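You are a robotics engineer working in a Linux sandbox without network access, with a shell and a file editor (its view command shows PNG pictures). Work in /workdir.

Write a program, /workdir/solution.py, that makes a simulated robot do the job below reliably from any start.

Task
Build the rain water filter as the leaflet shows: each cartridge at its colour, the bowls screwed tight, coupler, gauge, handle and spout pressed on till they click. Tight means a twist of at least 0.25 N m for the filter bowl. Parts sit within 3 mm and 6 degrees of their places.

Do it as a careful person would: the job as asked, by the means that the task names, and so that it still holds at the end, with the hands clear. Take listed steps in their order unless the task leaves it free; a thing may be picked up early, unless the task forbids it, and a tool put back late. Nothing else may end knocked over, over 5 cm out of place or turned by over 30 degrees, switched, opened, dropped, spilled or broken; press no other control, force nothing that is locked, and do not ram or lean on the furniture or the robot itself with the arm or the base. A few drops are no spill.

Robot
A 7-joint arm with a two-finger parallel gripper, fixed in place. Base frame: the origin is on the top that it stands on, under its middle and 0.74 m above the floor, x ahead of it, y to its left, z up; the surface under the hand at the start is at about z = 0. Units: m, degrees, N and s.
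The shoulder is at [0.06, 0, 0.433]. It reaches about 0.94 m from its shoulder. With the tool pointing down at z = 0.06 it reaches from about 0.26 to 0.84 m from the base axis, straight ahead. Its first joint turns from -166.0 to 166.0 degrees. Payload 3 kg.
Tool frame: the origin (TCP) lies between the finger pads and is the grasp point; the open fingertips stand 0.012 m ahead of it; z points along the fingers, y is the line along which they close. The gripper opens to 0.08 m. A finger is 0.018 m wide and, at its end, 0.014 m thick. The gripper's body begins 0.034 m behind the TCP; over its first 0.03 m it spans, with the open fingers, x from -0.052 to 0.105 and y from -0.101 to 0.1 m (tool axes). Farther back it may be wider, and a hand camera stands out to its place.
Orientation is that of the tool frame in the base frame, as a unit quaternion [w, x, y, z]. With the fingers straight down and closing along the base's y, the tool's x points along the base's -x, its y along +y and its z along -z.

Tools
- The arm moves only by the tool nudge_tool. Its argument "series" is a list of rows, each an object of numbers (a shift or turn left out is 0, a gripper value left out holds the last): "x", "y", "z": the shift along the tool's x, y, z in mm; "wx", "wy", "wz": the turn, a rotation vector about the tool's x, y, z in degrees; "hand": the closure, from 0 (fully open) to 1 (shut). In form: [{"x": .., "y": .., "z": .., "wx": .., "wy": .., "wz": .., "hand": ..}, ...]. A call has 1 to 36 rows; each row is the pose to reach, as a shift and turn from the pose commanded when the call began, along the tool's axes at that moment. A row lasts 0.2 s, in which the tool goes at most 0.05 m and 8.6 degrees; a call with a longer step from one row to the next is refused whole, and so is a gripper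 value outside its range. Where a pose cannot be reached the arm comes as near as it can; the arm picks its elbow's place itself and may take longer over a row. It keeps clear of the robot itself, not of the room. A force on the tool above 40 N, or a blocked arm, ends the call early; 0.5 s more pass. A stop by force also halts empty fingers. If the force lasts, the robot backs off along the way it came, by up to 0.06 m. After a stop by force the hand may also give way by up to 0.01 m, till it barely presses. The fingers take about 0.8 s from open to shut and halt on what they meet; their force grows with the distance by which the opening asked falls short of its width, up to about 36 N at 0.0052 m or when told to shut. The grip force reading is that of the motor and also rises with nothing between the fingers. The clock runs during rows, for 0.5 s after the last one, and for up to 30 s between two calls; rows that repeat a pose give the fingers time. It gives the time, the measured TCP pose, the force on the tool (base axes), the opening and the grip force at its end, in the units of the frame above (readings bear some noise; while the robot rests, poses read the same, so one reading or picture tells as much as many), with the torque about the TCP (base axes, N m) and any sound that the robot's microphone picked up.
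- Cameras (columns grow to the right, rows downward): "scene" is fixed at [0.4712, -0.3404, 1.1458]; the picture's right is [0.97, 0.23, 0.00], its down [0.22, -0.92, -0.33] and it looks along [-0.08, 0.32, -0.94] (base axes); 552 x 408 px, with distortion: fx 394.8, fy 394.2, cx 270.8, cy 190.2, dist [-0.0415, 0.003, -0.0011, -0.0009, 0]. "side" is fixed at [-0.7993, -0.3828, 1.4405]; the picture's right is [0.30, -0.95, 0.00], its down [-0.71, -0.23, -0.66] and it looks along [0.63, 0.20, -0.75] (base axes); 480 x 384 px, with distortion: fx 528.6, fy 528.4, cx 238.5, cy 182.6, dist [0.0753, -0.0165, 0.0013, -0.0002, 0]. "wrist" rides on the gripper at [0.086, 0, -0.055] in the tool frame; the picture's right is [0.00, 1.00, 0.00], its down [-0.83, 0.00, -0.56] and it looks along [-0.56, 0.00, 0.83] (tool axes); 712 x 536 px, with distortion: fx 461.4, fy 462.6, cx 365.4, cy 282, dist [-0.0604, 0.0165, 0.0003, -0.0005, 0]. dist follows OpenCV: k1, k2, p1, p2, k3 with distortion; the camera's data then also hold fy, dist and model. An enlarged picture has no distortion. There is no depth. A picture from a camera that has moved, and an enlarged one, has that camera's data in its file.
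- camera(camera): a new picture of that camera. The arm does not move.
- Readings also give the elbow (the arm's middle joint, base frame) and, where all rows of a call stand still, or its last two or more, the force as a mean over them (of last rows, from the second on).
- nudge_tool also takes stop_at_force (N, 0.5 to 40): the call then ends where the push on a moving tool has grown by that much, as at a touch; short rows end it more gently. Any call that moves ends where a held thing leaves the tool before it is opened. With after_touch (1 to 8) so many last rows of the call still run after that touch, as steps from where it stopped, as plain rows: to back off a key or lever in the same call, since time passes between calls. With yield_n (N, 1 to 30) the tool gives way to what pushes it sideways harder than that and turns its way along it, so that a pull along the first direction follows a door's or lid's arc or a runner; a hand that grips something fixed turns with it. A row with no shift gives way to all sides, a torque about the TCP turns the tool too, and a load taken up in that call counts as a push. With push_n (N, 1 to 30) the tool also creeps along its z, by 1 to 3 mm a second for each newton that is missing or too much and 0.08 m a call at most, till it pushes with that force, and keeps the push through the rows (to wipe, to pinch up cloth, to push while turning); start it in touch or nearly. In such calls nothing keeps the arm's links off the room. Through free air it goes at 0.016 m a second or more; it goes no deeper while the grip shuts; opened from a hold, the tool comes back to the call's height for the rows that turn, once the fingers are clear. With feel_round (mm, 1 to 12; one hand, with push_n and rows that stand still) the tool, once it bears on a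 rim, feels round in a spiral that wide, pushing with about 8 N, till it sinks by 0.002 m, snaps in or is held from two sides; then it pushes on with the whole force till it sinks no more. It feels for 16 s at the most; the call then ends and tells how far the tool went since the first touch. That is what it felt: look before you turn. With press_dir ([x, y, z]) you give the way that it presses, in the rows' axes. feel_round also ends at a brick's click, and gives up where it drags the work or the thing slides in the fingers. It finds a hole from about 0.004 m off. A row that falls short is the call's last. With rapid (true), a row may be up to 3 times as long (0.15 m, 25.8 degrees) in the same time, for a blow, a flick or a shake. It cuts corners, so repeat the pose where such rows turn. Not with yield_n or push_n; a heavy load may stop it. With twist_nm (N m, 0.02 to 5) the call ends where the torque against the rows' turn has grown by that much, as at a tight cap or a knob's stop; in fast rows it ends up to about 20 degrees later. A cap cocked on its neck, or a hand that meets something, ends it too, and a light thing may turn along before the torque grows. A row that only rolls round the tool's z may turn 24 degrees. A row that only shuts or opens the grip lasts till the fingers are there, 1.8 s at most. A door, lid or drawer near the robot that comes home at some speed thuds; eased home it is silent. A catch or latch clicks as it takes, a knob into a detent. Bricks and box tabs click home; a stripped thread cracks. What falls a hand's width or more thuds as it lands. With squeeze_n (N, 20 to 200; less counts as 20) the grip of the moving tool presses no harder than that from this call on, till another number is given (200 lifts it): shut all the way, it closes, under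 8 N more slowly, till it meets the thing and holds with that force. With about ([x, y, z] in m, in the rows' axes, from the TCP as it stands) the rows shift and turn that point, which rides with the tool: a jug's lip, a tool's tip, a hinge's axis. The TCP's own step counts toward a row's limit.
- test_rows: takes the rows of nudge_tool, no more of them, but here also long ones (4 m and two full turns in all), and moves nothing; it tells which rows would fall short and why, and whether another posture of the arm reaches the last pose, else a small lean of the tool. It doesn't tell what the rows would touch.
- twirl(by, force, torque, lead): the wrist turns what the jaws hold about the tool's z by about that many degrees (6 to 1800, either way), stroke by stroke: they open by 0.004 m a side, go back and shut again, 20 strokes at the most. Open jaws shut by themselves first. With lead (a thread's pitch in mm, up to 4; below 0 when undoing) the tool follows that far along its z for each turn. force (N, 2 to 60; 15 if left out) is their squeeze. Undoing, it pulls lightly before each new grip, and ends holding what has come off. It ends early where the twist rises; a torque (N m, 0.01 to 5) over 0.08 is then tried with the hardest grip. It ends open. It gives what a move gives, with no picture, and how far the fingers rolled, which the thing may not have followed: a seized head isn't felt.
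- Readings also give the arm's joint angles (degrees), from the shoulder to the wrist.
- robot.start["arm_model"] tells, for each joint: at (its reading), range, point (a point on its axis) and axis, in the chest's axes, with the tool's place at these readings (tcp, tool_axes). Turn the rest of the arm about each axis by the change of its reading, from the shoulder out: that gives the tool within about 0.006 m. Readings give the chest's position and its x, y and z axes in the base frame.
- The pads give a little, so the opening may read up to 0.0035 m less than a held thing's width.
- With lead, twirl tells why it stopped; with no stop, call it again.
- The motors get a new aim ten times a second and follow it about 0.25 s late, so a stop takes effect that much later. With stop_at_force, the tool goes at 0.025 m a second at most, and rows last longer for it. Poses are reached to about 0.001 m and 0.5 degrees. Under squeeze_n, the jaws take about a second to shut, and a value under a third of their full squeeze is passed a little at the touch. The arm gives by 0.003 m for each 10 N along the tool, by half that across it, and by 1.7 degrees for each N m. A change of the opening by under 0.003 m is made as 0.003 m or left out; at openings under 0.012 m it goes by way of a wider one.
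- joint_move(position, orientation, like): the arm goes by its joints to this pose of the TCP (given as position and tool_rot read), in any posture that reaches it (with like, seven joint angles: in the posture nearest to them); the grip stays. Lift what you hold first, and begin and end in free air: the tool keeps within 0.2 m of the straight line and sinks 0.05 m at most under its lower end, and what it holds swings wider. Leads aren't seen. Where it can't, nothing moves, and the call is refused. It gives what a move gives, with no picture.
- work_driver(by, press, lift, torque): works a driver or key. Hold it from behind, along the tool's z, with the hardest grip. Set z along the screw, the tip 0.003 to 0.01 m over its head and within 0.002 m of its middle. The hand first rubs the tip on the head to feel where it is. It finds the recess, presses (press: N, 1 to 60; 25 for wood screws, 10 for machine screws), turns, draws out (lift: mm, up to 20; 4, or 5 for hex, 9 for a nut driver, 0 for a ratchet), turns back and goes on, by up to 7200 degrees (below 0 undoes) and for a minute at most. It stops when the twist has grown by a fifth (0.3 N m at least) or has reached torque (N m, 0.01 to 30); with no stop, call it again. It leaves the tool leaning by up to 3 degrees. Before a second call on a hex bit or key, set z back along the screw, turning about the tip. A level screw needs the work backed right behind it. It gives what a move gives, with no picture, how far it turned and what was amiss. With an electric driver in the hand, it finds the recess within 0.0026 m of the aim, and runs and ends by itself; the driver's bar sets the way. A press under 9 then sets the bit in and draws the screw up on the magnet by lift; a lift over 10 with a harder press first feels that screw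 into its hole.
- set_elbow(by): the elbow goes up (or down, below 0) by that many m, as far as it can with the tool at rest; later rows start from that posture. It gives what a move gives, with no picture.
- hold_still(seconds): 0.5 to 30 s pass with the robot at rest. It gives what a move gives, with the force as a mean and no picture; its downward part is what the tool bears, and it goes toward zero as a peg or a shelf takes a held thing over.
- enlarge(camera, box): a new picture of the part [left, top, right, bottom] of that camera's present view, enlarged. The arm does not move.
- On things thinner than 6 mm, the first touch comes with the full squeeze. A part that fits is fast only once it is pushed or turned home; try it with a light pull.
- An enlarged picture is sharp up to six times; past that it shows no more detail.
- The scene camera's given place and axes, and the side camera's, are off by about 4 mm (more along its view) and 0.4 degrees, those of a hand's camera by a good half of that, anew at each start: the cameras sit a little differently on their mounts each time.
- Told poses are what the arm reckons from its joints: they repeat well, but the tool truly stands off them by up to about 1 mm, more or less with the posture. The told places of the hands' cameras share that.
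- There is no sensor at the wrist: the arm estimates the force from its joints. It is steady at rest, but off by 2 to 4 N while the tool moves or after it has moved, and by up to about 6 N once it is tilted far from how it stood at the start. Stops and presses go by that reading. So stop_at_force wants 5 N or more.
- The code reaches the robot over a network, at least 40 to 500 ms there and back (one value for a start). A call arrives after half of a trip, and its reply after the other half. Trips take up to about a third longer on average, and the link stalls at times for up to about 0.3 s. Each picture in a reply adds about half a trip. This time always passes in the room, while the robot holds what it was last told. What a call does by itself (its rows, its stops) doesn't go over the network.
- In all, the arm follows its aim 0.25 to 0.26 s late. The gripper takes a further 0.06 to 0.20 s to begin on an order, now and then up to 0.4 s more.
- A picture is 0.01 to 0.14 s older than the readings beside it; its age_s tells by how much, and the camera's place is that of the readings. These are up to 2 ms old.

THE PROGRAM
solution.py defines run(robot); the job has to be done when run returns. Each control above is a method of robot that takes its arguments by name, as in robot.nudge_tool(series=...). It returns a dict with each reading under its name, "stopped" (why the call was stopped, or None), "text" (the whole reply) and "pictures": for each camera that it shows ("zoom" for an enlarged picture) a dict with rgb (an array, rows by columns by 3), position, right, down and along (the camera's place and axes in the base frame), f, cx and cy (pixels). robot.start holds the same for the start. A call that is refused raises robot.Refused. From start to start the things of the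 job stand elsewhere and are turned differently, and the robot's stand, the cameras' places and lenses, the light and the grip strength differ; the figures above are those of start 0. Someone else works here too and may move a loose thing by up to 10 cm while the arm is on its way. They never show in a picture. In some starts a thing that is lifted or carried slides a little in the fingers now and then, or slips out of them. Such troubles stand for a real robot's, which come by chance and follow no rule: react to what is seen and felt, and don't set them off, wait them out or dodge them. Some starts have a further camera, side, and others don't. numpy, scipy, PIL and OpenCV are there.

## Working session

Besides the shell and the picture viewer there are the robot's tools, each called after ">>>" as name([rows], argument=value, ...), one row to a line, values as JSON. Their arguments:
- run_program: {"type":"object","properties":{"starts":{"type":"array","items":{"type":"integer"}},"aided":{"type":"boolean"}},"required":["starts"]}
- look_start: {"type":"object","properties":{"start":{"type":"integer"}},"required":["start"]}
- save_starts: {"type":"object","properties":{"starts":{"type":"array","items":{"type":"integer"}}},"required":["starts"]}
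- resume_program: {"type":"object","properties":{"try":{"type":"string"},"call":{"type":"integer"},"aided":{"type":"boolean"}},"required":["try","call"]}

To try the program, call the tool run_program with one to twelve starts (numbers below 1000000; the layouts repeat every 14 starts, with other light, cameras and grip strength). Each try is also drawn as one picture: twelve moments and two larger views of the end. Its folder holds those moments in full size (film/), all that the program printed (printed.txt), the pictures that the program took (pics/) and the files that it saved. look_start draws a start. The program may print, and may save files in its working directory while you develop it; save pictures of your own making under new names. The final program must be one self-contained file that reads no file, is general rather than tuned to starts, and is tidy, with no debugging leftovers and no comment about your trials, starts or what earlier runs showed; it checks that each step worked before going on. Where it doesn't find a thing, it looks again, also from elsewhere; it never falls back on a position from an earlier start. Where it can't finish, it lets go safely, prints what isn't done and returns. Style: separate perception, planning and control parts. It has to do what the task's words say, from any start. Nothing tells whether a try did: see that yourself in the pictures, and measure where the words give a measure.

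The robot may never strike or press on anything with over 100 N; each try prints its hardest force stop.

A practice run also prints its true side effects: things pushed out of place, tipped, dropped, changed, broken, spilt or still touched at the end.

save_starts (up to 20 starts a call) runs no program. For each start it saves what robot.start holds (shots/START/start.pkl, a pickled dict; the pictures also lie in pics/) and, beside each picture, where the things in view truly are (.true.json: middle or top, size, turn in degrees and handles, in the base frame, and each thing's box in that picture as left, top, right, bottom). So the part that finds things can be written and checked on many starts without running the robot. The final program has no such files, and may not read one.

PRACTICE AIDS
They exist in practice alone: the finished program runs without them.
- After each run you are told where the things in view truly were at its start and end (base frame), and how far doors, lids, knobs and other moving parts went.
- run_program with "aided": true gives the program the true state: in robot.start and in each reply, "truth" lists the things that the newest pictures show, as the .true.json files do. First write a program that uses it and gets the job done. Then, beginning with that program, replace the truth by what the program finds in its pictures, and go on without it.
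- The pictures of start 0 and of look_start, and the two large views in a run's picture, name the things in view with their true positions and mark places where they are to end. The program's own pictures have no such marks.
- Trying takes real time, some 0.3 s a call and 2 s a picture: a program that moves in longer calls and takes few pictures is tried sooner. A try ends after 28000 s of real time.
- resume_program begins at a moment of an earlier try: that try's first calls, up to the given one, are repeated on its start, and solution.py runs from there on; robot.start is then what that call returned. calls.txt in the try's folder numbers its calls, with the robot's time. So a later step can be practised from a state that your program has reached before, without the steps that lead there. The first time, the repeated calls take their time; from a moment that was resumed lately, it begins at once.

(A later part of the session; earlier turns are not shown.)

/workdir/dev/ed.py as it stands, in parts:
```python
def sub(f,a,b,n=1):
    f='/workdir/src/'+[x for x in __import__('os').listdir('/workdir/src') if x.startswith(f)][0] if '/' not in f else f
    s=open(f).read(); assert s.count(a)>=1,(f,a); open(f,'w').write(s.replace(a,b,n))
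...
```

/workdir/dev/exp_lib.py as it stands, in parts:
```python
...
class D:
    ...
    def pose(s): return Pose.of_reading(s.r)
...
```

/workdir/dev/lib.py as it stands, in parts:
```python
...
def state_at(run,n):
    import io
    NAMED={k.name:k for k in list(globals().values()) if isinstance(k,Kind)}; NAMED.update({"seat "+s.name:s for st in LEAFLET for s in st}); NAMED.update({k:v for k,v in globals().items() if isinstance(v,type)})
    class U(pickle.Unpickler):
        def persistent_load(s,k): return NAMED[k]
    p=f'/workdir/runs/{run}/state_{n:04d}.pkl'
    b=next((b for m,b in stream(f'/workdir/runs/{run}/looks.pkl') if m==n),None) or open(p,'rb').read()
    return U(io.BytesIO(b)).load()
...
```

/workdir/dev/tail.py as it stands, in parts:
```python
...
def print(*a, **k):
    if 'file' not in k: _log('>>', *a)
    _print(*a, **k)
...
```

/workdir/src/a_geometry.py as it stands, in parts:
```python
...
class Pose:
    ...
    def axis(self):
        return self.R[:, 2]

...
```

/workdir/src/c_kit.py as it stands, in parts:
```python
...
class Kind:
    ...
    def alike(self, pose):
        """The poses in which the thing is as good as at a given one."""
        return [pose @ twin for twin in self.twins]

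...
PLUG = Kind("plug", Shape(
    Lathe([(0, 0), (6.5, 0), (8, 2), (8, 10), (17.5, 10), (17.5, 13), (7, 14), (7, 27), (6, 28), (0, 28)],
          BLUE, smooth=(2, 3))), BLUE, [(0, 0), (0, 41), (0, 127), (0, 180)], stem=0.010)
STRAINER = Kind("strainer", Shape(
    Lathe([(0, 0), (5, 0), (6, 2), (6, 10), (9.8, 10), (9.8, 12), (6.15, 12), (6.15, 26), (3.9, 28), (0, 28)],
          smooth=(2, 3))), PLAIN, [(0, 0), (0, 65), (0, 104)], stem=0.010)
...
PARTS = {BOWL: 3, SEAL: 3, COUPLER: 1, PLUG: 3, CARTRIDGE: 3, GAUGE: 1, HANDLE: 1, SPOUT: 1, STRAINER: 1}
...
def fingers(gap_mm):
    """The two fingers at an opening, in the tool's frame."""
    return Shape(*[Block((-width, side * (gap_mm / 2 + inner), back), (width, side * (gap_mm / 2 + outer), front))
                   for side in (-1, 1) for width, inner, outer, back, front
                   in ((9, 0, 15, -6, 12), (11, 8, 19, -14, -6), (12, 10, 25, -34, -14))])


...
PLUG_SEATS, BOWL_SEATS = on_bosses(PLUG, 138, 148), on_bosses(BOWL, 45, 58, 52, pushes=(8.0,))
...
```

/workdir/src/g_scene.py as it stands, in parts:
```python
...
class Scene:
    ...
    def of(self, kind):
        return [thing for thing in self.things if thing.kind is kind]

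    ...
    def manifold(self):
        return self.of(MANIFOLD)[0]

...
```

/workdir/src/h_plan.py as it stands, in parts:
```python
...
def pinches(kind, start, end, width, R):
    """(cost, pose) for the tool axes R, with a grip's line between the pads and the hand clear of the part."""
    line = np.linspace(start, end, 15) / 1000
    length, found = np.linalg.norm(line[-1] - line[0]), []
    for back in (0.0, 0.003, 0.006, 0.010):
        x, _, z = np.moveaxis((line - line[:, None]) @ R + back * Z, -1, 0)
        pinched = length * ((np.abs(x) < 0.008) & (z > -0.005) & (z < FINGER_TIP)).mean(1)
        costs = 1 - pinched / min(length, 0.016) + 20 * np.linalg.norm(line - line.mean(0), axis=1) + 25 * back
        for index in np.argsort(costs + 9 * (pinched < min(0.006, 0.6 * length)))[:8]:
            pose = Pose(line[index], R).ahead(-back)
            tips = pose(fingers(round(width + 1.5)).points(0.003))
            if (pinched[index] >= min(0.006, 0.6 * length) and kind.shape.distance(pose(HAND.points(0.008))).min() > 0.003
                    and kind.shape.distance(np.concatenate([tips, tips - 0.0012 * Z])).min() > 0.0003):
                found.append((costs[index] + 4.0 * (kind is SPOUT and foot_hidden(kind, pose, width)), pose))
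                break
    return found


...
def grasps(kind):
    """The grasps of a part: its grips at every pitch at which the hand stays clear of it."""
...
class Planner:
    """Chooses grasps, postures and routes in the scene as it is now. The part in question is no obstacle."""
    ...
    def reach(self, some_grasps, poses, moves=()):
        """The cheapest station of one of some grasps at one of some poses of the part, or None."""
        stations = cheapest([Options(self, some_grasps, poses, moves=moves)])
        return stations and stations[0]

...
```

```bash
cd /workdir; sed -n 330,530p src/h_plan.py
```

```text
        some = [grasp for grasp in grasps(self.part.kind) if grasp.pitch <= pitch + 1]
        picks = Options(self, some, self.part.kind.alike(start), slack=PICK_SLACK)
        stations = cheapest([picks, Options(self, some, goals, picks.costs.min(1) < np.inf, moves)], limit)
        return stations and Transfer(*stations)

    def free_spots(self, count=3):
        """Places on the table, within easy reach, with the most room about them."""
        taken = np.uint8(self.space.maps[0] < 0.001)
        outside = np.zeros_like(taken)
        cv2.fillConvexPoly(outside, np.int32(self.space.cells(self.scene.table)[::-1]).T, 1)
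        room = cv2.distanceTransform(taken & outside, cv2.DIST_L2, 5)[::5, ::5] * Space.CELL
        spots = np.dstack([*np.indices(room.shape)[::-1] * 5 * Space.CELL + Space.CORNER[:, None, None], 0 * room])
        merit = np.minimum(room, 0.13) - 0.5 * np.abs(np.linalg.norm((spots - self.arm.shoulder)[..., :2], axis=-1) - 0.5)
        merit -= 0.05 * np.linalg.norm(spots - self.part.centre, axis=-1) + (room < self.part.kind.shape.size + 0.01)
        chosen = []
        while len(chosen) < count and merit.max() > -0.5:
            chosen.append(spots.reshape(-1, 3)[merit.argmax()])
            merit[np.linalg.norm(spots - chosen[-1], axis=-1) < 0.12] = -1.0
        return chosen

    def resting(self, rest, spot):
        """The poses in which the part has a certain rest at a spot on the table."""
        kind = self.part.kind
        poses = [Pose(spot, turn(Z, yaw)) @ rest.shifted(-rest.R @ kind.shape.centre * (1, 1, 0)) for yaw in range(0, 360, 20)]
        return [pose @ twin for pose in poses[::2] for twin in kind.twins[::6]] if kind.round and rest.axis[2] < 0.99 else poses

    def parkings(self):
        """Sets of poses in which the part can be left: in its own hole, or resting at free spots. The upright ones come first."""
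        kind, spots = self.part.kind, self.free_spots()
        if kind in self.scene.sockets:
            yield [[self.scene.sockets[kind] @ Pose(R=turn(Z, yaw)) for yaw in range(0, 360, 20)]]
        for rest in sorted(kind.rests, key=lambda rest: -rest.axis[2]):
            if spots:
                yield [self.resting(rest, spot) for spot in spots]

    def next_transfer(self, seat, start=None):
        """The transfer to make now, and the cost of all: to the seat, or to a place that leads there."""
        kind, start = self.part.kind, start or self.part.pose
        best = self.transfer(start, kind.alike(seat), 90)
        limit = best.cost if best else 24.0
        for parking in self.parkings() if limit > 4.5 else ():
            gain = parking[0][0].axis[2] - start.axis[2]
            for poses in parking if limit > 4.5 and gain > -0.1 else ():
                first = self.transfer(start, poses, limit=limit - 2.5)
                if first:
                    then = self.transfer(first.place.pose, kind.alike(seat), 90)
                    cost = first.cost + 1.5 + (then.cost if then else 8.0)
                    if cost < limit and (then or gain > 0.1):
                        best, limit = first, cost
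                    break
        return best, limit

    def out_of_the_way(self, limit):
        """The cheapest transfer that leaves the part at a free spot, no less upright than it is; or None."""
        rests = [rest for rest in self.part.kind.rests if rest.axis[2] > self.part.pose.axis[2] - 0.2]
        for rest, spot in itertools.product(rests, self.free_spots(1)):
            transfer = self.transfer(self.part.pose, self.resting(rest, spot), limit=limit)
            if transfer:
                return transfer
        return None

    def put_down(self, grasp):
        """A station at which the held part can be left, as upright as may be. At worst it is left to tip over."""
        held = Pose(R=self.part.pose.R)
        held = held.shifted(-Z * held(self.part.kind.shape.points(0.003))[:, 2].min())
        for poses in itertools.chain(*self.parkings(), (self.resting(held, spot) for spot in self.free_spots())):
            station = self.reach([grasp], poses)
            if station:
                return station
        return None

    def screwing(self, pose):
        """A station from which the hand turns a bowl clockwise, by as long a stroke as there is room for."""
        best = None
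        for stroke in (150, 105, 75, 45, 30):
            moves = [Pose().turned(turn(Z, -angle), pose.p) for angle in range(15, stroke + 1, 15)]
            station = self.reach(BOWL_TURNS, BOWL.alike(pose), moves)
            if station:
                station.cost += station.grasp.cost + 90 / stroke
                best = station if best is None or station.cost < best.cost else best
        return best

    def ways_out(self):
        """Ways on which the part, caged in the coupler, can be drawn over the table; those to near, open places first."""
        cell, half = 2 * Space.CELL, 70
        points = self.part.centre * (1, 1, 0) + np.dstack([*np.mgrid[-half:half + 1, -half:half + 1] * cell,
                                                           np.zeros((2 * half + 1,) * 2)])
        tops = self.space.maps[0][self.space.cells(points)]
        low, middle, high = (ndimage.distance_transform_edt(tops < height) * cell for height in (0.003, 0.009, 0.05))
        room = np.minimum(low - 0.008, middle - 0.018).ravel()
        weight = np.where(room < -0.005, 1e4, 1 + 0.02 / np.maximum(room, 0.001))
        index = np.arange(room.size).reshape(tops.shape)
        pairs = np.hstack([[index[1:-1, 1:-1].ravel(), np.roll(index, step, (0, 1))[1:-1, 1:-1].ravel()]
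                           for step in ((0, 1), (1, 0), (1, 1), (1, -1))])
        points = points.reshape(-1, 3)
        lengths = np.linalg.norm(np.subtract(*points[pairs]), axis=1) * weight[pairs].mean(0)
        costs, before = dijkstra(coo_matrix((lengths, pairs), (room.size,) * 2), False, room.size // 2, True)
        costs += 8 * np.maximum(0.09 - high.ravel(), 0) + 8 * np.maximum(0.015 - room, 0)
        costs += 8 * np.maximum(0.22 - np.linalg.norm((points - self.arm.shoulder)[:, :2], axis=1), 0)
        while costs.min() < 4.0:
            way = [costs.argmin()]
            costs[np.linalg.norm(points - points[way[0]], axis=1) < 0.03] = np.inf
            while before[way[-1]] >= 0:
                way.append(before[way[-1]])
            corners = cv2.approxPolyDP(np.float32(points[way[::-1], :2]), 0.003, False)[:, 0]
            yield [np.append(corner - corners[0], 0.0) for corner in corners[1:]]

    def raking(self, seat, rake):
        """A transfer of the coupler, with work that cages the part in its bore and draws it to where the hand fits.

        The coupler comes down at the end of the way out, and goes back along that till it is over the part.
        """
        kind, start = self.part.kind, self.part.pose
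        points = start(kind.shape.points(0.002))
        over = Pose(points[points[:, 2] > points[:, 2].max() - 0.002].mean(0) + Z * RAKE_ABOVE)
        for_part, for_rake = (Planner(self.arm, self.scene, one, self.shunned, other)
                              for one, other in ((self.part, rake), (rake, self.part)))
        for limit, way in itertools.product((4.5, 10.0), itertools.islice(for_part.ways_out(), 6)):
            if way and for_part.next_transfer(seat, start.shifted(way[-1]))[1] < limit:
                way = way[:-1] + [way[-1] + RAKE_PLAY * unit(way[-1] - ([0 * Z] + way)[-2])]
                back = [shift - way[-1] for a, b in zip([0 * Z] + way, way) for shift in steps(a, b, 0.03)[:-1]]
                shifts = back[::-1] + [shift - Z * (RAKE_ABOVE + RAKE_BELOW) for shift in back + [0 * Z]]
                transfer = for_rake.transfer(rake.pose, rake.kind.alike(over.shifted(way[-1])), 90, moves=list(map(Pose, shifts)))
                if transfer:
                    return transfer
        return None

    def viewpoint(self, point, distance, q, seen_from=()):
        """A posture in free air from which the camera sees a point at a distance, and not from near earlier eyes."""
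        R = np.array([turn(Z, yaw) @ turn(Y, 180 + pitch) for yaw in range(0, 360, 15) for pitch in (-45, -30, -15, 0, 15)])
        eyes = point - R @ CAMERA.axis * distance
        p = eyes - R @ CAMERA.p
        sight = point + (eyes - point)[:, None] * np.linspace(0.02 / distance, 1, 40)[:, None]
        costs = 0.5 * self.hand_costs(R, p, JAW_RANGE) + 3.0 * (self.space.sunk(sight, 1) > 0)
        hand = placed(hand_points(), R, p)
        costs[(hand[..., 2].min(1) < self.free_air) | (self.space.room(hand) < 0.024)] = np.inf
        for earlier in seen_from:
            costs += 3 * np.maximum((R @ CAMERA.R[:, 0]) @ earlier.R[:, 0] - 0.2, 0)
        best = (None, 12.0)
        for index in np.argsort(costs)[:60]:
            if costs[index] < best[1]:
                posture, cost = self.best_posture([Pose(p[index], R[index])], lambda other: np.abs(other - q).max(1) / 200)
                best = min(best, (posture, cost + costs[index]), key=lambda pair: pair[1])
        return best[0]

    def room_on_way(self, q, carried):
        """The room of the arm, the hand and what it carries (points in the tool's frame), and their lowest height."""
        origins, rotations = self.arm.frames(q)
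        points = placed(carried, rotations[:, -1], origins[:, -1])
        return np.minimum(self.space.room(points), self.arm_room(q, carried[::7])), points[..., 2].min(1)

    def route(self, start, goal, carried, direct=True):
        """Postures that lead to a goal through free air, or None: two trees grow from its ends till they meet."""
        ends = np.array([start, goal])
        end_room, end_height = self.room_on_way(ends, carried)
        dearest = max(5.0, 1.3 * self.posture_costs(ends).max())

        def free(a, b):
            q = np.linspace(a, b, 2 + int(np.abs(b - a).max() / 3))[1:]
            away = np.abs(q[:, None] - ends).max(2)
            room, height = self.room_on_way(q, carried)
            return ((room >= np.minimum((0.6 * end_room + 0.0007 * np.maximum(away - 6, 0)).min(1), 0.024)).all()
                    and (height >= np.minimum((end_height - 0.01 + 0.002 * away).min(1), self.free_air)).all()
                    and self.posture_costs(q).max() <= dearest)

        def grow(tree, target, strides):
            way = min(tree, key=lambda way: np.linalg.norm(way[-1] - target))
            for _ in range(strides):
                step = (target - way[-1]) / max(np.linalg.norm(target - way[-1]) / self.random.uniform(8, 50), 1.0)
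                if not step.any() or not free(way[-1], way[-1] + step):
                    break
                way = way + [way[-1] + step]
                tree.append(way)
            return way

        if direct and free(start, goal):
            return [goal]
        trees = [[ends[0]]], [[ends[1]]]
        for attempt in range(600):
            target = ends[0] + (ends[1] - ends[0]) * np.clip(self.random.uniform(-0.5, 1.5), 0, 1)
            target[1:4] += (np.array([5, 0, 100]) - target[1:4]) * self.random.random()
            own = grow(trees[attempt % 2], target + self.random.normal(size=7) * (5 + attempt / 10), 3)
            other = grow(trees[1 - attempt % 2], own[-1], 20)
            if np.allclose(own[-1], other[-1]):
                way, stops = (own + other[-2::-1])[::-1 if attempt % 2 else 1], [0]
                while stops[-1] < len(way) - 1:
                    last = len(way) - 1 if direct or len(stops) > 1 else len(way) // 2
                    stops.append(next((index for index in range(last, stops[-1] + 1, -1)
                                       if free(way[stops[-1]], way[index])), stops[-1] + 1))
                return [way[index] for index in stops[1:]]
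        return None


@functools.cache
def hand_points():
    return np.concatenate([HAND.points(0.015), fingers(80).points(0.012), fingers(20).points(0.012)])
```

```bash
cd /workdir; cat > /tmp/a.py <<'E'
exec(open('/workdir/dev/lib.py').read())
st=state_at('037_start45',337); S=st['scene']; arm=st['arm']; M=S.manifold.pose
part=[t for t in S.of(PLUG) if not t.fixed][0]
P=Planner(arm,S,part)
goal=M@PLUG_SEATS[2].pose
for g in grasps(PLUG):
    if g.pitch<=91:
        s=P.reach([g],PLUG.alike(goal))
        low=g.pose(fingers(round(1000*g.width)).corners)[:,2].min()
        print('rim' if g.by_rim else 'stem',round(g.pitch), np.round(g.pose.axis,2), 'cost',round(g.cost,2),'tip z',round(1000*low,1), s and (round(s.cost,2), np.round(s.posture)))
E
python /tmp/a.py; cat dev/t4.py
```

```text
stem 90 [1. 0. 0.] cost 0.35 tip z 13.2 (np.float64(2.24), array([ -25.,    9.,   10.,  150.,   16.,  110., -173.]))
stem 90 [1. 0. 0.] cost 0.42 tip z 13.2 (np.float64(2.24), array([ -25.,    9.,    9.,  150.,   16.,  110., -173.]))
stem 90 [1. 0. 0.] cost 0.52 tip z 13.2 (np.float64(2.23), array([ -24.,   10.,    9.,  149.,   15.,  110., -173.]))
stem 75 [ 0.97  0.   -0.26] cost 0.52 tip z 13.1 (np.float64(1.9), array([ -69.,    0.,   55.,  155.,   16.,   99., -173.]))
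stem 30 [ 0.5   0.   -0.87] cost 0.58 tip z 13.8 None
stem 15 [ 0.26  0.   -0.97] cost 0.49 tip z 14.6 None
stem 0 [ 0.  0. -1.] cost 0.28 tip z 16.2 None
stem 0 [ 0.  0. -1.] cost 0.22 tip z 15.5 None
stem 0 [ 0.  0. -1.] cost 0.39 tip z 15.8 None
stem 15 [-0.26  0.   -0.97] cost 0.49 tip z 14.6 None
stem 30 [-0.5   0.   -0.87] cost 0.58 tip z 13.8 None
stem 75 [-0.97  0.   -0.26] cost 0.52 tip z 13.1 (np.float64(1.62), array([ -2.,  10., -11., 154.,  17.,  91.,   3.]))
stem 90 [-1.  0. -0.] cost 0.35 tip z 13.2 (np.float64(2.18), array([-28.,  20.,  13., 149.,  14., 101.,   7.]))
stem 90 [-1.  0. -0.] cost 0.42 tip z 13.2 (np.float64(2.16), array([-28.,  20.,  12., 148.,  14., 101.,   7.]))
stem 90 [-1.  0. -0.] cost 0.52 tip z 13.2 (np.float64(2.04), array([-13.,  20.,  -2., 147.,  16., 102.,   3.]))
rim 90 [1. 0. 0.] cost 1.5 tip z -0.5 None
rim 90 [1. 0. 0.] cost 1.58 tip z -0.5 None
rim 90 [1. 0. 0.] cost 1.65 tip z -0.5 None
rim 90 [1. 0. 0.] cost 1.75 tip z -0.5 None
rim 75 [ 0.97  0.   -0.26] cost 1.5 tip z -3.2 (np.float64(4.28), array([  -8.,   -1.,   -6.,  156.,   16.,   99., -173.]))
rim 75 [ 0.97  0.   -0.26] cost 1.58 tip z -2.4 (np.float64(4.27), array([  -2.,   -1.,  -11.,  156.,   16.,   99., -173.]))
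rim 75 [ 0.97  0.   -0.26] cost 1.65 tip z -1.6 (np.float64(4.34), array([  13.,   -0.,  -26.,  155.,   16.,   99., -173.]))
rim 75 [ 0.97  0.   -0.26] cost 1.75 tip z -0.6 (np.float64(4.46), array([ -69.,    0.,   55.,  155.,   16.,   99., -173.]))
rim 60 [ 0.87  0.   -0.5 ] cost 1.5 tip z -4.9 (np.float64(3.64), array([  13.,   -8.,   -9.,  160.,    3.,   87., -177.]))
rim 60 [ 0.87  0.   -0.5 ] cost 1.58 tip z -3.4 (np.float64(3.65), array([  14.,   -7.,  -10.,  159.,    3.,   88., -177.]))
rim 60 [ 0.87  0.   -0.5 ] cost 1.65 tip z -1.9 (np.float64(3.65), array([  15.,   -7.,  -11.,  159.,    3.,   88., -177.]))
rim 60 [ 0.87  0.   -0.5 ] cost 1.75 tip z 0.1 (np.float64(3.1), array([  46.,  -11.,  -10.,  164.,  -22.,   86., -189.]))
rim 45 [ 0.71  0.   -0.71] cost 1.5 tip z -5.5 (np.float64(3.75), array([  27.,  -19.,   -2.,  171.,  -16.,   71., -189.]))
rim 45 [ 0.71  0.   -0.71] cost 1.58 tip z -3.3 (np.float64(3.61), array([  27.,  -18.,   -2.,  171.,  -15.,   71., -189.]))
rim 45 [ 0.71  0.   -0.71] cost 1.65 tip z -1.2 (np.float64(3.91), array([   7.,  -15.,   -3.,  168.,    3.,   72., -177.]))
rim 45 [ 0.71  0.   -0.71] cost 1.75 tip z 1.6 (np.float64(3.16), array([  27.,  -17.,   -1.,  170.,  -15.,   71., -189.]))
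rim 30 [ 0.5   0.   -0.87] cost 1.5 tip z -4.9 None
rim 30 [ 0.5   0.   -0.87] cost 1.58 tip z -2.3 None
rim 30 [ 0.5   0.   -0.87] cost 1.65 tip z 0.3 None
rim 30 [ 0.5   0.   -0.87] cost 1.75 tip z 3.8 None
rim 15 [ 0.26  0.   -0.97] cost 1.5 tip z -3.2 (np.float64(5.48), array([-19.,   9.,  45., 161., 157., -29.,   3.]))
rim 15 [ 0.26  0.   -0.97] cost 1.58 tip z -0.3 (np.float64(4.22), array([-19.,   9.,  45., 161., 157., -29.,   3.]))
rim 15 [ 0.26  0.   -0.97] cost 1.65 tip z 2.6 (np.float64(4.23), array([-19.,   9.,  45., 161., 157., -29.,   3.]))
rim 15 [ 0.26  0.   -0.97] cost 1.75 tip z 6.5 (np.float64(4.3), array([-14.,   7.,  40., 161., 160., -29.,  -1.]))
rim 0 [ 0.  0. -1.] cost 1.5 tip z -0.5 None
rim 0 [ 0.  0. -1.] cost 1.58 tip z 2.5 None
rim 0 [ 0.  0. -1.] cost 1.65 tip z 5.5 None
rim 0 [ 0.  0. -1.] cost 1.75 tip z 9.5 None
rim 15 [-0.26  0.   -0.97] cost 1.5 tip z -3.2 (np.float64(5.97), array([  24.,    7.,  -32.,  161., -160.,  -28., -177.]))
rim 15 [-0.26  0.   -0.97] cost 1.58 tip z -0.3 (np.float64(4.91), array([ -19.,    9.,   45.,  161.,  157.,  -29., -177.]))
rim 15 [-0.26  0.   -0.97] cost 1.65 tip z 2.6 (np.float64(4.79), array([ -19.,    9.,   45.,  161.,  157.,  -29., -177.]))
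rim 15 [-0.26  0.   -0.97] cost 1.75 tip z 6.5 (np.float64(4.77), array([ -14.,    7.,   40.,  161.,  160.,  -29., -181.]))
rim 30 [-0.5   0.   -0.87] cost 1.5 tip z -4.9 None
rim 30 [-0.5   0.   -0.87] cost 1.58 tip z -2.3 None
rim 30 [-0.5   0.   -0.87] cost 1.65 tip z 0.3 None
rim 30 [-0.5   0.   -0.87] cost 1.75 tip z 3.8 (np.float64(7.0), array([120.,  91., -94., 171.,  67., 115., -41.]))
rim 45 [-0.71  0.   -0.71] cost 1.5 tip z -5.5 (np.float64(3.83), array([ 40., -15., -17., 171., -20.,  68.,  -5.]))
rim 45 [-0.71  0.   -0.71] cost 1.58 tip z -3.3 (np.float64(3.64), array([ 23., -15.,   2., 171., -15.,  67.,  -9.]))
rim 45 [-0.71  0.   -0.71] cost 1.65 tip z -1.2 (np.float64(3.5), array([ 23., -15.,   2., 171., -15.,  68.,  -9.]))
rim 45 [-0.71  0.   -0.71] cost 1.75 tip z 1.6 (np.float64(3.17), array([ 24., -15.,   1., 170., -15.,  68.,  -9.]))
rim 60 [-0.87  0.   -0.5 ] cost 1.5 tip z -4.9 (np.float64(3.91), array([-47.,   2.,  51., 160.,   2.,  78.,   3.]))
rim 60 [-0.87  0.   -0.5 ] cost 1.58 tip z -3.4 (np.float64(3.91), array([-47.,   2.,  50., 159.,   2.,  79.,   3.]))
rim 60 [-0.87  0.   -0.5 ] cost 1.65 tip z -1.9 (np.float64(3.91), array([-46.,   2.,  50., 159.,   2.,  79.,   3.]))
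rim 60 [-0.87  0.   -0.5 ] cost 1.75 tip z 0.1 (np.float64(3.25), array([  2.,  -3.,  34., 164., -20.,  76.,  -9.]))
rim 75 [-0.97  0.   -0.26] cost 1.5 tip z -3.2 (np.float64(4.32), array([ -2.,  10., -10., 155.,  18.,  90.,   3.]))
rim 75 [-0.97  0.   -0.26] cost 1.58 tip z -2.4 (np.float64(4.27), array([ -3.,  10., -10., 155.,  17.,  90.,   3.]))
rim 75 [-0.97  0.   -0.26] cost 1.65 tip z -1.6 (np.float64(4.22), array([ -3.,  10., -10., 154.,  17.,  90.,   3.]))
rim 75 [-0.97  0.   -0.26] cost 1.75 tip z -0.6 (np.float64(4.18), array([ -3.,  11., -10., 154.,  17.,  91.,   3.]))
rim 90 [-1.  0. -0.] cost 1.5 tip z -0.5 (np.float64(4.86), array([-13.,  19.,  -1., 149.,  16., 102.,   3.]))
rim 90 [-1.  0. -0.] cost 1.58 tip z -0.5 (np.float64(4.61), array([-28.,  20.,  13., 149.,  14., 101.,   7.]))
rim 90 [-1.  0. -0.] cost 1.65 tip z -0.5 (np.float64(4.6), array([-28.,  20.,  12., 148.,  14., 101.,   7.]))
rim 90 [-1.  0. -0.] cost 1.75 tip z -0.5 (np.float64(4.45), array([-41.,  22.,  24., 148.,  11., 100.,  11.]))
exec(open('/workdir/dev/lib.py').read())
arm=Arm(pickle.load(open('/workdir/shots/0/start.pkl','rb')))
tl=lambda st:angle_between(st.tool.axis,-Z)
def go(P,st,held=None):
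    global q,s
    t=time.time(); pts=hand_points()
    if held: pts=np.concatenate([pts,st.grasp.pose.inverse()(held.kind.shape.points(.012))])
    r=P.route(q,st.posture,pts); s+=('' if r and len(r)<3 else '{%s}'%(r and len(r)))+('{%.0fs}'%(time.time()-t) if time.time()-t>3 else '')
    if not r: pickle.dump((q,st.posture,pts,[(t.kind.name,t.pose.p,t.pose.R) for t in S.things if t is not held],S.table),open('/tmp/nr%d_%d.pkl'%(i,len(s)),'wb'))
    q=st.posture
for i in map(int,sys.argv[1:]):
    S=true_scene(i); s=''; T0=time.time(); q=np.array([36.5,-6.5,3.1,137.3,.5,49.2,39.3]); seats=seats_of(S.manifold.pose)
    for part in S.of(PLUG):
        P=Planner(arm,S,part)
        if Planner(arm,S.with_things([Thing(k,p,True) for k,p in seats[3:6]]),part).next_transfer(seats[7][1])[1]>5.5:
            tr=P.out_of_the_way(6.0)
            if tr: s+=' move(%d,%d)%.1f'%(*part.pose.p[:2]*1000,tr.cost); part.pose=tr.place.pose; continue
            t=time.time(); r=P.raking(seats[6][1],S.of(COUPLER)[0]); s+=' rake(%d,%d)'%tuple(part.pose.p[:2]*1000)
            if r:
                tr=r; d=(tr.place.tool.p-tr.place.work[len(tr.place.work)//2].p)*[1,1,0]; go(Planner(arm,S),tr.pick); go(Planner(arm,S,S.of(COUPLER)[0]),tr.place,S.of(COUPLER)[0]); s+='w%.0f'%(1000*tr.pick.grasp.width); s+='%.1f(%.0f)>%s[%.0fs]'%(tr.cost,tl(tr.place),(d[:2]*1000).round(),time.time()-t); part.pose=part.pose.shifted(d)
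            else: s+='FAIL'
    for k,seat in seats:
        part=[t for t in S.of(k) if not t.fixed]; part=min(part,key=lambda t:np.linalg.norm(t.centre-seat.p)) if k is not CARTRIDGE else [t for t in part if t.name.startswith(['mesh','sed','carb'][3-len(part)])][0]
        s+=' '+k.name[:3]; seat=swivelled(k,seat) if k is SPOUT else seat; goal=seat.shifted(Z*.018) if k is SEAL else seat
        for step in range(3):
            t=time.time(); P=Planner(arm,S,part); tr,c=P.next_transfer(goal)
            if tr is None: s+=':FAIL(%d,%d)'%tuple(part.pose.p[:2]*1000); break
            s+=':%.1f'%tr.cost+('(%.0f>%.0f)'%(tl(tr.pick),tl(tr.place)) if tl(tr.pick)+tl(tr.place)>5 else '')+('[%.0fs]'%(time.time()-t) if time.time()-t>4 else '')
            go(Planner(arm,S),tr.pick); go(P,tr.place,part); part.pose=tr.place.pose
            if np.linalg.norm(part.pose.p-goal.p)<1e-6: break
        part.pose=seat; part.fixed=True
        if k is SEAL: st=Planner(arm,S,part).reach(SEAL_PRESSES,SEAL.alike(seat)); s+='+%.1f(%.0f)'%(st.cost,tl(st)) if st else '+FAIL'
        if k is BOWL: st=Planner(arm,S,part).screwing(seat); s+='+%.1f(%.0f)/%d'%(st.cost,tl(st),15*len(st.work)) if st else '+FAIL'
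    print(i,s,'%.0fs'%(time.time()-T0),flush=True)
```

```bash
cd /workdir; cat > /tmp/e.py <<'E'
exec(open('/workdir/dev/ed.py').read())
sub('h',"for index in np.argsort(costs + 9 * (pinched < min(0.006, 0.6 * length)))[:8]:","for index in np.argsort(costs + 9 * (pinched < min(0.006, 0.6 * length))):")
E
cat dev/ed.py; python /tmp/e.py; cat > /tmp/a.py <<'E'
exec(open('/workdir/dev/lib.py').read())
for k in PARTS:
    t=time.time(); G=grasps(k); print(k.name,len(G),'%.1fs'%(time.time()-t))
    if k in (PLUG,STRAINER):
      for g in G:
        low=g.pose(fingers(round(1000*g.width)).corners)[:,2].min()
        if not g.by_rim and g.pose.axis[0]>=0: print('   ',round(g.pitch), np.round(g.pose.p*1000,1), 'cost',round(g.cost,2),'tip z',round(1000*low,1))
E
python /tmp/a.py; grep -n "plug" runs/037_start53/log.txt | cut -c1-170 | sed -n 1,70p
```

```text
def sub(f,a,b,n=1):
    f='/workdir/src/'+[x for x in __import__('os').listdir('/workdir/src') if x.startswith(f)][0] if '/' not in f else f
    s=open(f).read(); assert s.count(a)>=1,(f,a); open(f,'w').write(s.replace(a,b,n))
def between(f,a,b,new):
    f='/workdir/src/'+[x for x in __import__('os').listdir('/workdir/src') if x.startswith(f)][0] if '/' not in f else f
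    s=open(f).read(); i=s.index(a); j=s.index(b,i+1) if b else len(s); open(f,'w').write(s[:i]+new+s[j:])
bowl 126 0.5s
seal 6 0.0s
coupler 216 0.2s
plug 146 0.3s
    105 [ 0.  0. 28.] cost 0.53 tip z 7.6
    105 [-2.9  0.  27.2] cost 0.6 tip z 6.8
    105 [-5.8  0.  25.5] cost 0.59 tip z 5.1
    105 [-9.7  0.  25.4] cost 0.78 tip z 5.0
    90 [ 0.   0.  26.1] cost 0.36 tip z 14.1
    90 [-3.   0.  25.2] cost 0.35 tip z 13.2
    90 [-6.   0.  25.2] cost 0.42 tip z 13.2
    90 [-10.    0.   25.2] cost 0.52 tip z 13.2
    75 [ 0.   0.  27.1] cost 0.44 tip z 12.4
    75 [-2.9  0.  26.9] cost 0.43 tip z 12.2
    75 [-5.8  0.  27.7] cost 0.51 tip z 13.0
    75 [-9.7  0.  27.8] cost 0.52 tip z 13.1
    60 [-2.6  0.  29.5] cost 0.54 tip z 13.1
    60 [-5.2  0.  29.1] cost 0.44 tip z 12.8
    60 [-8.7  0.  29.3] cost 0.71 tip z 12.9
    45 [-4.2  0.  30.4] cost 0.44 tip z 13.4
    45 [-7.1  0.  30.4] cost 0.69 tip z 13.5
    30 [-1.5  0.  30.6] cost 0.4 tip z 14.2
    30 [-3.   0.  30.4] cost 0.49 tip z 14.0
    30 [-5.   0.  30.2] cost 0.58 tip z 13.8
    15 [-0.8  0.  29. ] cost 0.3 tip z 14.3
    15 [-1.6  0.  29.2] cost 0.39 tip z 14.5
    15 [-2.6  0.  29.3] cost 0.49 tip z 14.6
    0 [ 0.  0. 28.] cost 0.26 tip z 16.0
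    0 [-0.   0.  28.2] cost 0.28 tip z 16.2
    0 [-0.   0.  27.5] cost 0.22 tip z 15.5
    0 [-0.   0.  27.8] cost 0.39 tip z 15.8
cartridge 150 0.2s
gauge 2304 0.1s
handle 483 2.6s
spout 1427 21.8s
strainer 163 0.3s
    165 [ 0.   0.  22.3] cost 0.39 tip z -13.7
    165 [-0.8  0.  22.2] cost 0.52 tip z -13.8
    150 [ 0.   0.  24.1] cost 0.49 tip z -11.3
    150 [-1.5  0.  23.4] cost 0.54 tip z -12.0
    135 [ 0.   0.  25.1] cost 0.51 tip z -7.5
    120 [ 0.   0.  25.1] cost 0.38 tip z -2.3
    120 [-2.6  0.  24.5] cost 0.54 tip z -2.9
    105 [ 0.   0.  24.1] cost 0.36 tip z 3.8
    105 [-2.9  0.  24.3] cost 0.52 tip z 3.9
    105 [-5.8  0.  23.5] cost 0.59 tip z 3.1
    105 [-9.7  0.  22.5] cost 0.69 tip z 2.1
    90 [ 0.   0.  23.2] cost 0.27 tip z 11.2
    90 [-3.   0.  23.2] cost 0.35 tip z 11.2
    90 [-6.   0.  23.2] cost 0.42 tip z 11.2
    90 [-10.    0.   23.2] cost 0.52 tip z 11.2
    75 [ 0.   0.  25.1] cost 0.44 tip z 10.4
    75 [-2.9  0.  25.8] cost 0.52 tip z 11.2
    75 [-5.8  0.  25.7] cost 0.51 tip z 11.0
    75 [-9.7  0.  25.8] cost 0.52 tip z 11.1
    60 [-2.6  0.  27.5] cost 0.54 tip z 11.1
    60 [-5.2  0.  28.1] cost 0.53 tip z 11.7
    60 [-8.7  0.  28.2] cost 0.79 tip z 11.8
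    45 [-4.2  0.  29.3] cost 0.53 tip z 12.3
    45 [-7.1  0.  28.4] cost 0.69 tip z 11.5
    30 [-1.5  0.  28.6] cost 0.4 tip z 12.2
    30 [-3.   0.  29.3] cost 0.58 tip z 12.9
    30 [-5.   0.  29.1] cost 0.67 tip z 12.7
    15 [-0.8  0.  28. ] cost 0.39 tip z 13.3
    15 [-1.6  0.  28.1] cost 0.47 tip z 13.4
    15 [-2.6  0.  27.3] cost 0.49 tip z 12.6
    0 [ 0.  0. 26.] cost 0.26 tip z 14.0
    0 [-0.   0.  26.2] cost 0.28 tip z 14.2
    0 [-0.   0.  26.4] cost 0.3 tip z 14.4
    0 [-0.   0.  25.8] cost 0.39 tip z 13.8
9:  41  132 study plug [228. -36.  14.] doubt False shade 0.00
10:  41  132 study plug [260. 122.  14.] doubt False shade 0.00
18:  41  185 study plug [ 317. -259.   14.] doubt True shade 0.00
29:  54  215 find_again plug [ 326.7 -263.4   22.2] d [-0.8  0.3 -0.6] tilt 128
30:  54  215 study plug [ 317. -258.   14.] doubt False shade 0.00
35:  62  228 find_again plug [ 326.4 -263.8   22.4] d [-0.2 -0.4  0.2] tilt 129
36:  64  231 find_again plug [ 325.1 -262.5   21.5] d [-1.3  1.3 -0.9] tilt 137
40:  69  239 find_again plug [ 325.6 -262.6   23.3] d [ 0.4 -0.1  1.8] tilt 137
41:  71  242 find_again plug [ 324.6 -262.7   21.1] d [-1.  -0.1 -2.2] tilt 138
44:  79  254 fit_held plug 0.46 d [-0.7  0.3  0.1] [-0.4  2.5 -0.1]
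45:  81  262 fit_held plug 0.54 d [0.  0.2 0.7] [-0.  -2.1  0. ]
46:  83  265 fit_held plug 0.55 d [ 0.1 -0.   0.2] [ 0. -1.  0.]
47:  85  268 fit_held plug 0.56 d [-0.1  0.2  0.1] [ 0.1 -0.5  0.1]
152: 307  624 ===== plug 3 [765 MB]
154: 314  632 find_again plug [260.5 122.3   0.2] d [0.1 0.7 0.4] tilt 0
155: 316  636 find_again plug [260.6 122.3  -0. ] d [ 0.2  0.1 -0.2] tilt 0
159: 327  656 fit_held plug 0.73 d [-0.6  0.6  0.4] [ 0.4  0.1 -0. ]
161: 329  662 fit_held plug 0.68 d [ 0.2 -0.   0. ] [-0.1 -0.1  0. ]
166: 342  689 height_at plug 1.0
167: 342  689 ===== plug 2 [765 MB]
169: 347  693 find_again plug [227.4 -35.6   0.4] d [-0.2  0.1  0.1] tilt 0
170: 349  695 find_again plug [227.3 -35.5   0.4] d [-0.1  0.1 -0. ] tilt 0
173: 359  709 fit_held plug 0.65 d [-4.8  0.8  1.7] [-0.3  1.8 -0. ]
175: 361  716 fit_held plug 0.66 d [-0.1 -0.   0.2] [ 0.3 -0.   0.1]
177: 363  720 fit_held plug 0.67 d [ 0.2 -0.2 -0.2] [0.1 0.  0. ]
182: 378  748 height_at plug -1.3
183: 378  748 ===== plug 1 [765 MB]
185: 384  755 find_again plug [ 358.4 -394.4   24.9] d [-7.2 15.2  3.1] tilt 154
186: 384  755 >> plug 1: it lies otherwise than it seemed
187: 385  756 ===== plug 1 [765 MB]
189: 390  761 find_again plug [ 357.5 -392.6    4.5] d [ -0.9   1.8 -20.4] tilt 41
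190: 390  761 >> plug 1: it lies otherwise than it seemed
191: 391  761 ===== plug 1 [765 MB]
193: 396  765 find_again plug [ 357.5 -392.8    4.4] d [-0.  -0.2 -0.1] tilt 41
194: 398  768 find_again plug [ 357.7 -392.6    3.9] d [ 0.3  0.2 -0.5] tilt 40
197: 404  778 >> plug 1: it has slipped out of the fingers
198: 404  778 ===== plug 1 [765 MB]
199: 406  780 find_parts missing ['plug']
200: 408  783 study plug [ 218. -292.   13.] doubt True shade 0.00
202: 410  786 find_again plug [ 207.2 -288.7   22.3] d [-0.6 -0.3  0.4] tilt 128
203: 410  786 study plug [ 218. -292.   14.] doubt False shade 0.00
204: 410  786 >> plug 1: the hand cannot get at it
205: 410  786 ===== plug 1 [765 MB]
206: 415  792 find_again plug [ 207.7 -287.4   22.2] d [ 0.4  1.3 -0.2] tilt 127
207: 415  792 study plug [ 218. -292.   14.] doubt False shade 0.00
208: 415  793 >> plug 1: the hand cannot get at it
209: 415  793 ===== plug 1 [765 MB]
210: 421  799 find_again plug [ 207.  -288.5   22.3] d [-0.7 -1.2  0.1] tilt 128
211: 421  799 study plug [ 217. -292.   14.] doubt False shade 0.00
212: 421  799 >> plug 1: the hand cannot get at it
213: 421  799 ===== plug 1 [765 MB]
214: 423  803 find_again plug [ 207.5 -288.4   22.1] d [ 0.5  0.1 -0.2] tilt 128
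215: 423  803 study plug [ 218. -292.   13.] doubt False shade 0.00
216: 423  804 >> plug 1: the hand cannot get at it
217: 423  804 ===== plug 1 [765 MB]
218: 425  808 find_again plug [ 206.9 -288.6   22.4] d [-0.6 -0.1  0.3] tilt 128
219: 425  808 study plug [ 217. -292.   14.] doubt False shade 0.00
220: 425  809 >> plug 1: the hand cannot get at it
221: 425  809 ===== plug 1 [765 MB]
222: 430  815 find_again plug [ 207.7 -287.4   22.2] d [ 0.8  1.2 -0.2] tilt 128
223: 430  815 study plug [ 218. -292.   14.] doubt False shade 0.00
224: 430  815 >> plug 1: the hand cannot get at it
225: 430  815 ===== plug 1 [765 MB]
226: 435  821 find_again plug [ 207.5 -288.3   22.4] d [-0.2 -0.9  0.1] tilt 128
227: 435  821 study plug [ 218. -292.   14.] doubt False shade 0.00
228: 435  822 >> plug 1: the hand cannot get at it
229: 435  822 ===== plug 1 [765 MB]
230: 437  825 find_again plug [ 207.8 -288.7   22.2] d [ 0.3 -0.4 -0.2] tilt 128
231: 437  825 study plug [ 218. -292.   13.] doubt False shade 0.00
232: 437  825 >> plug 1: the hand cannot get at it
```

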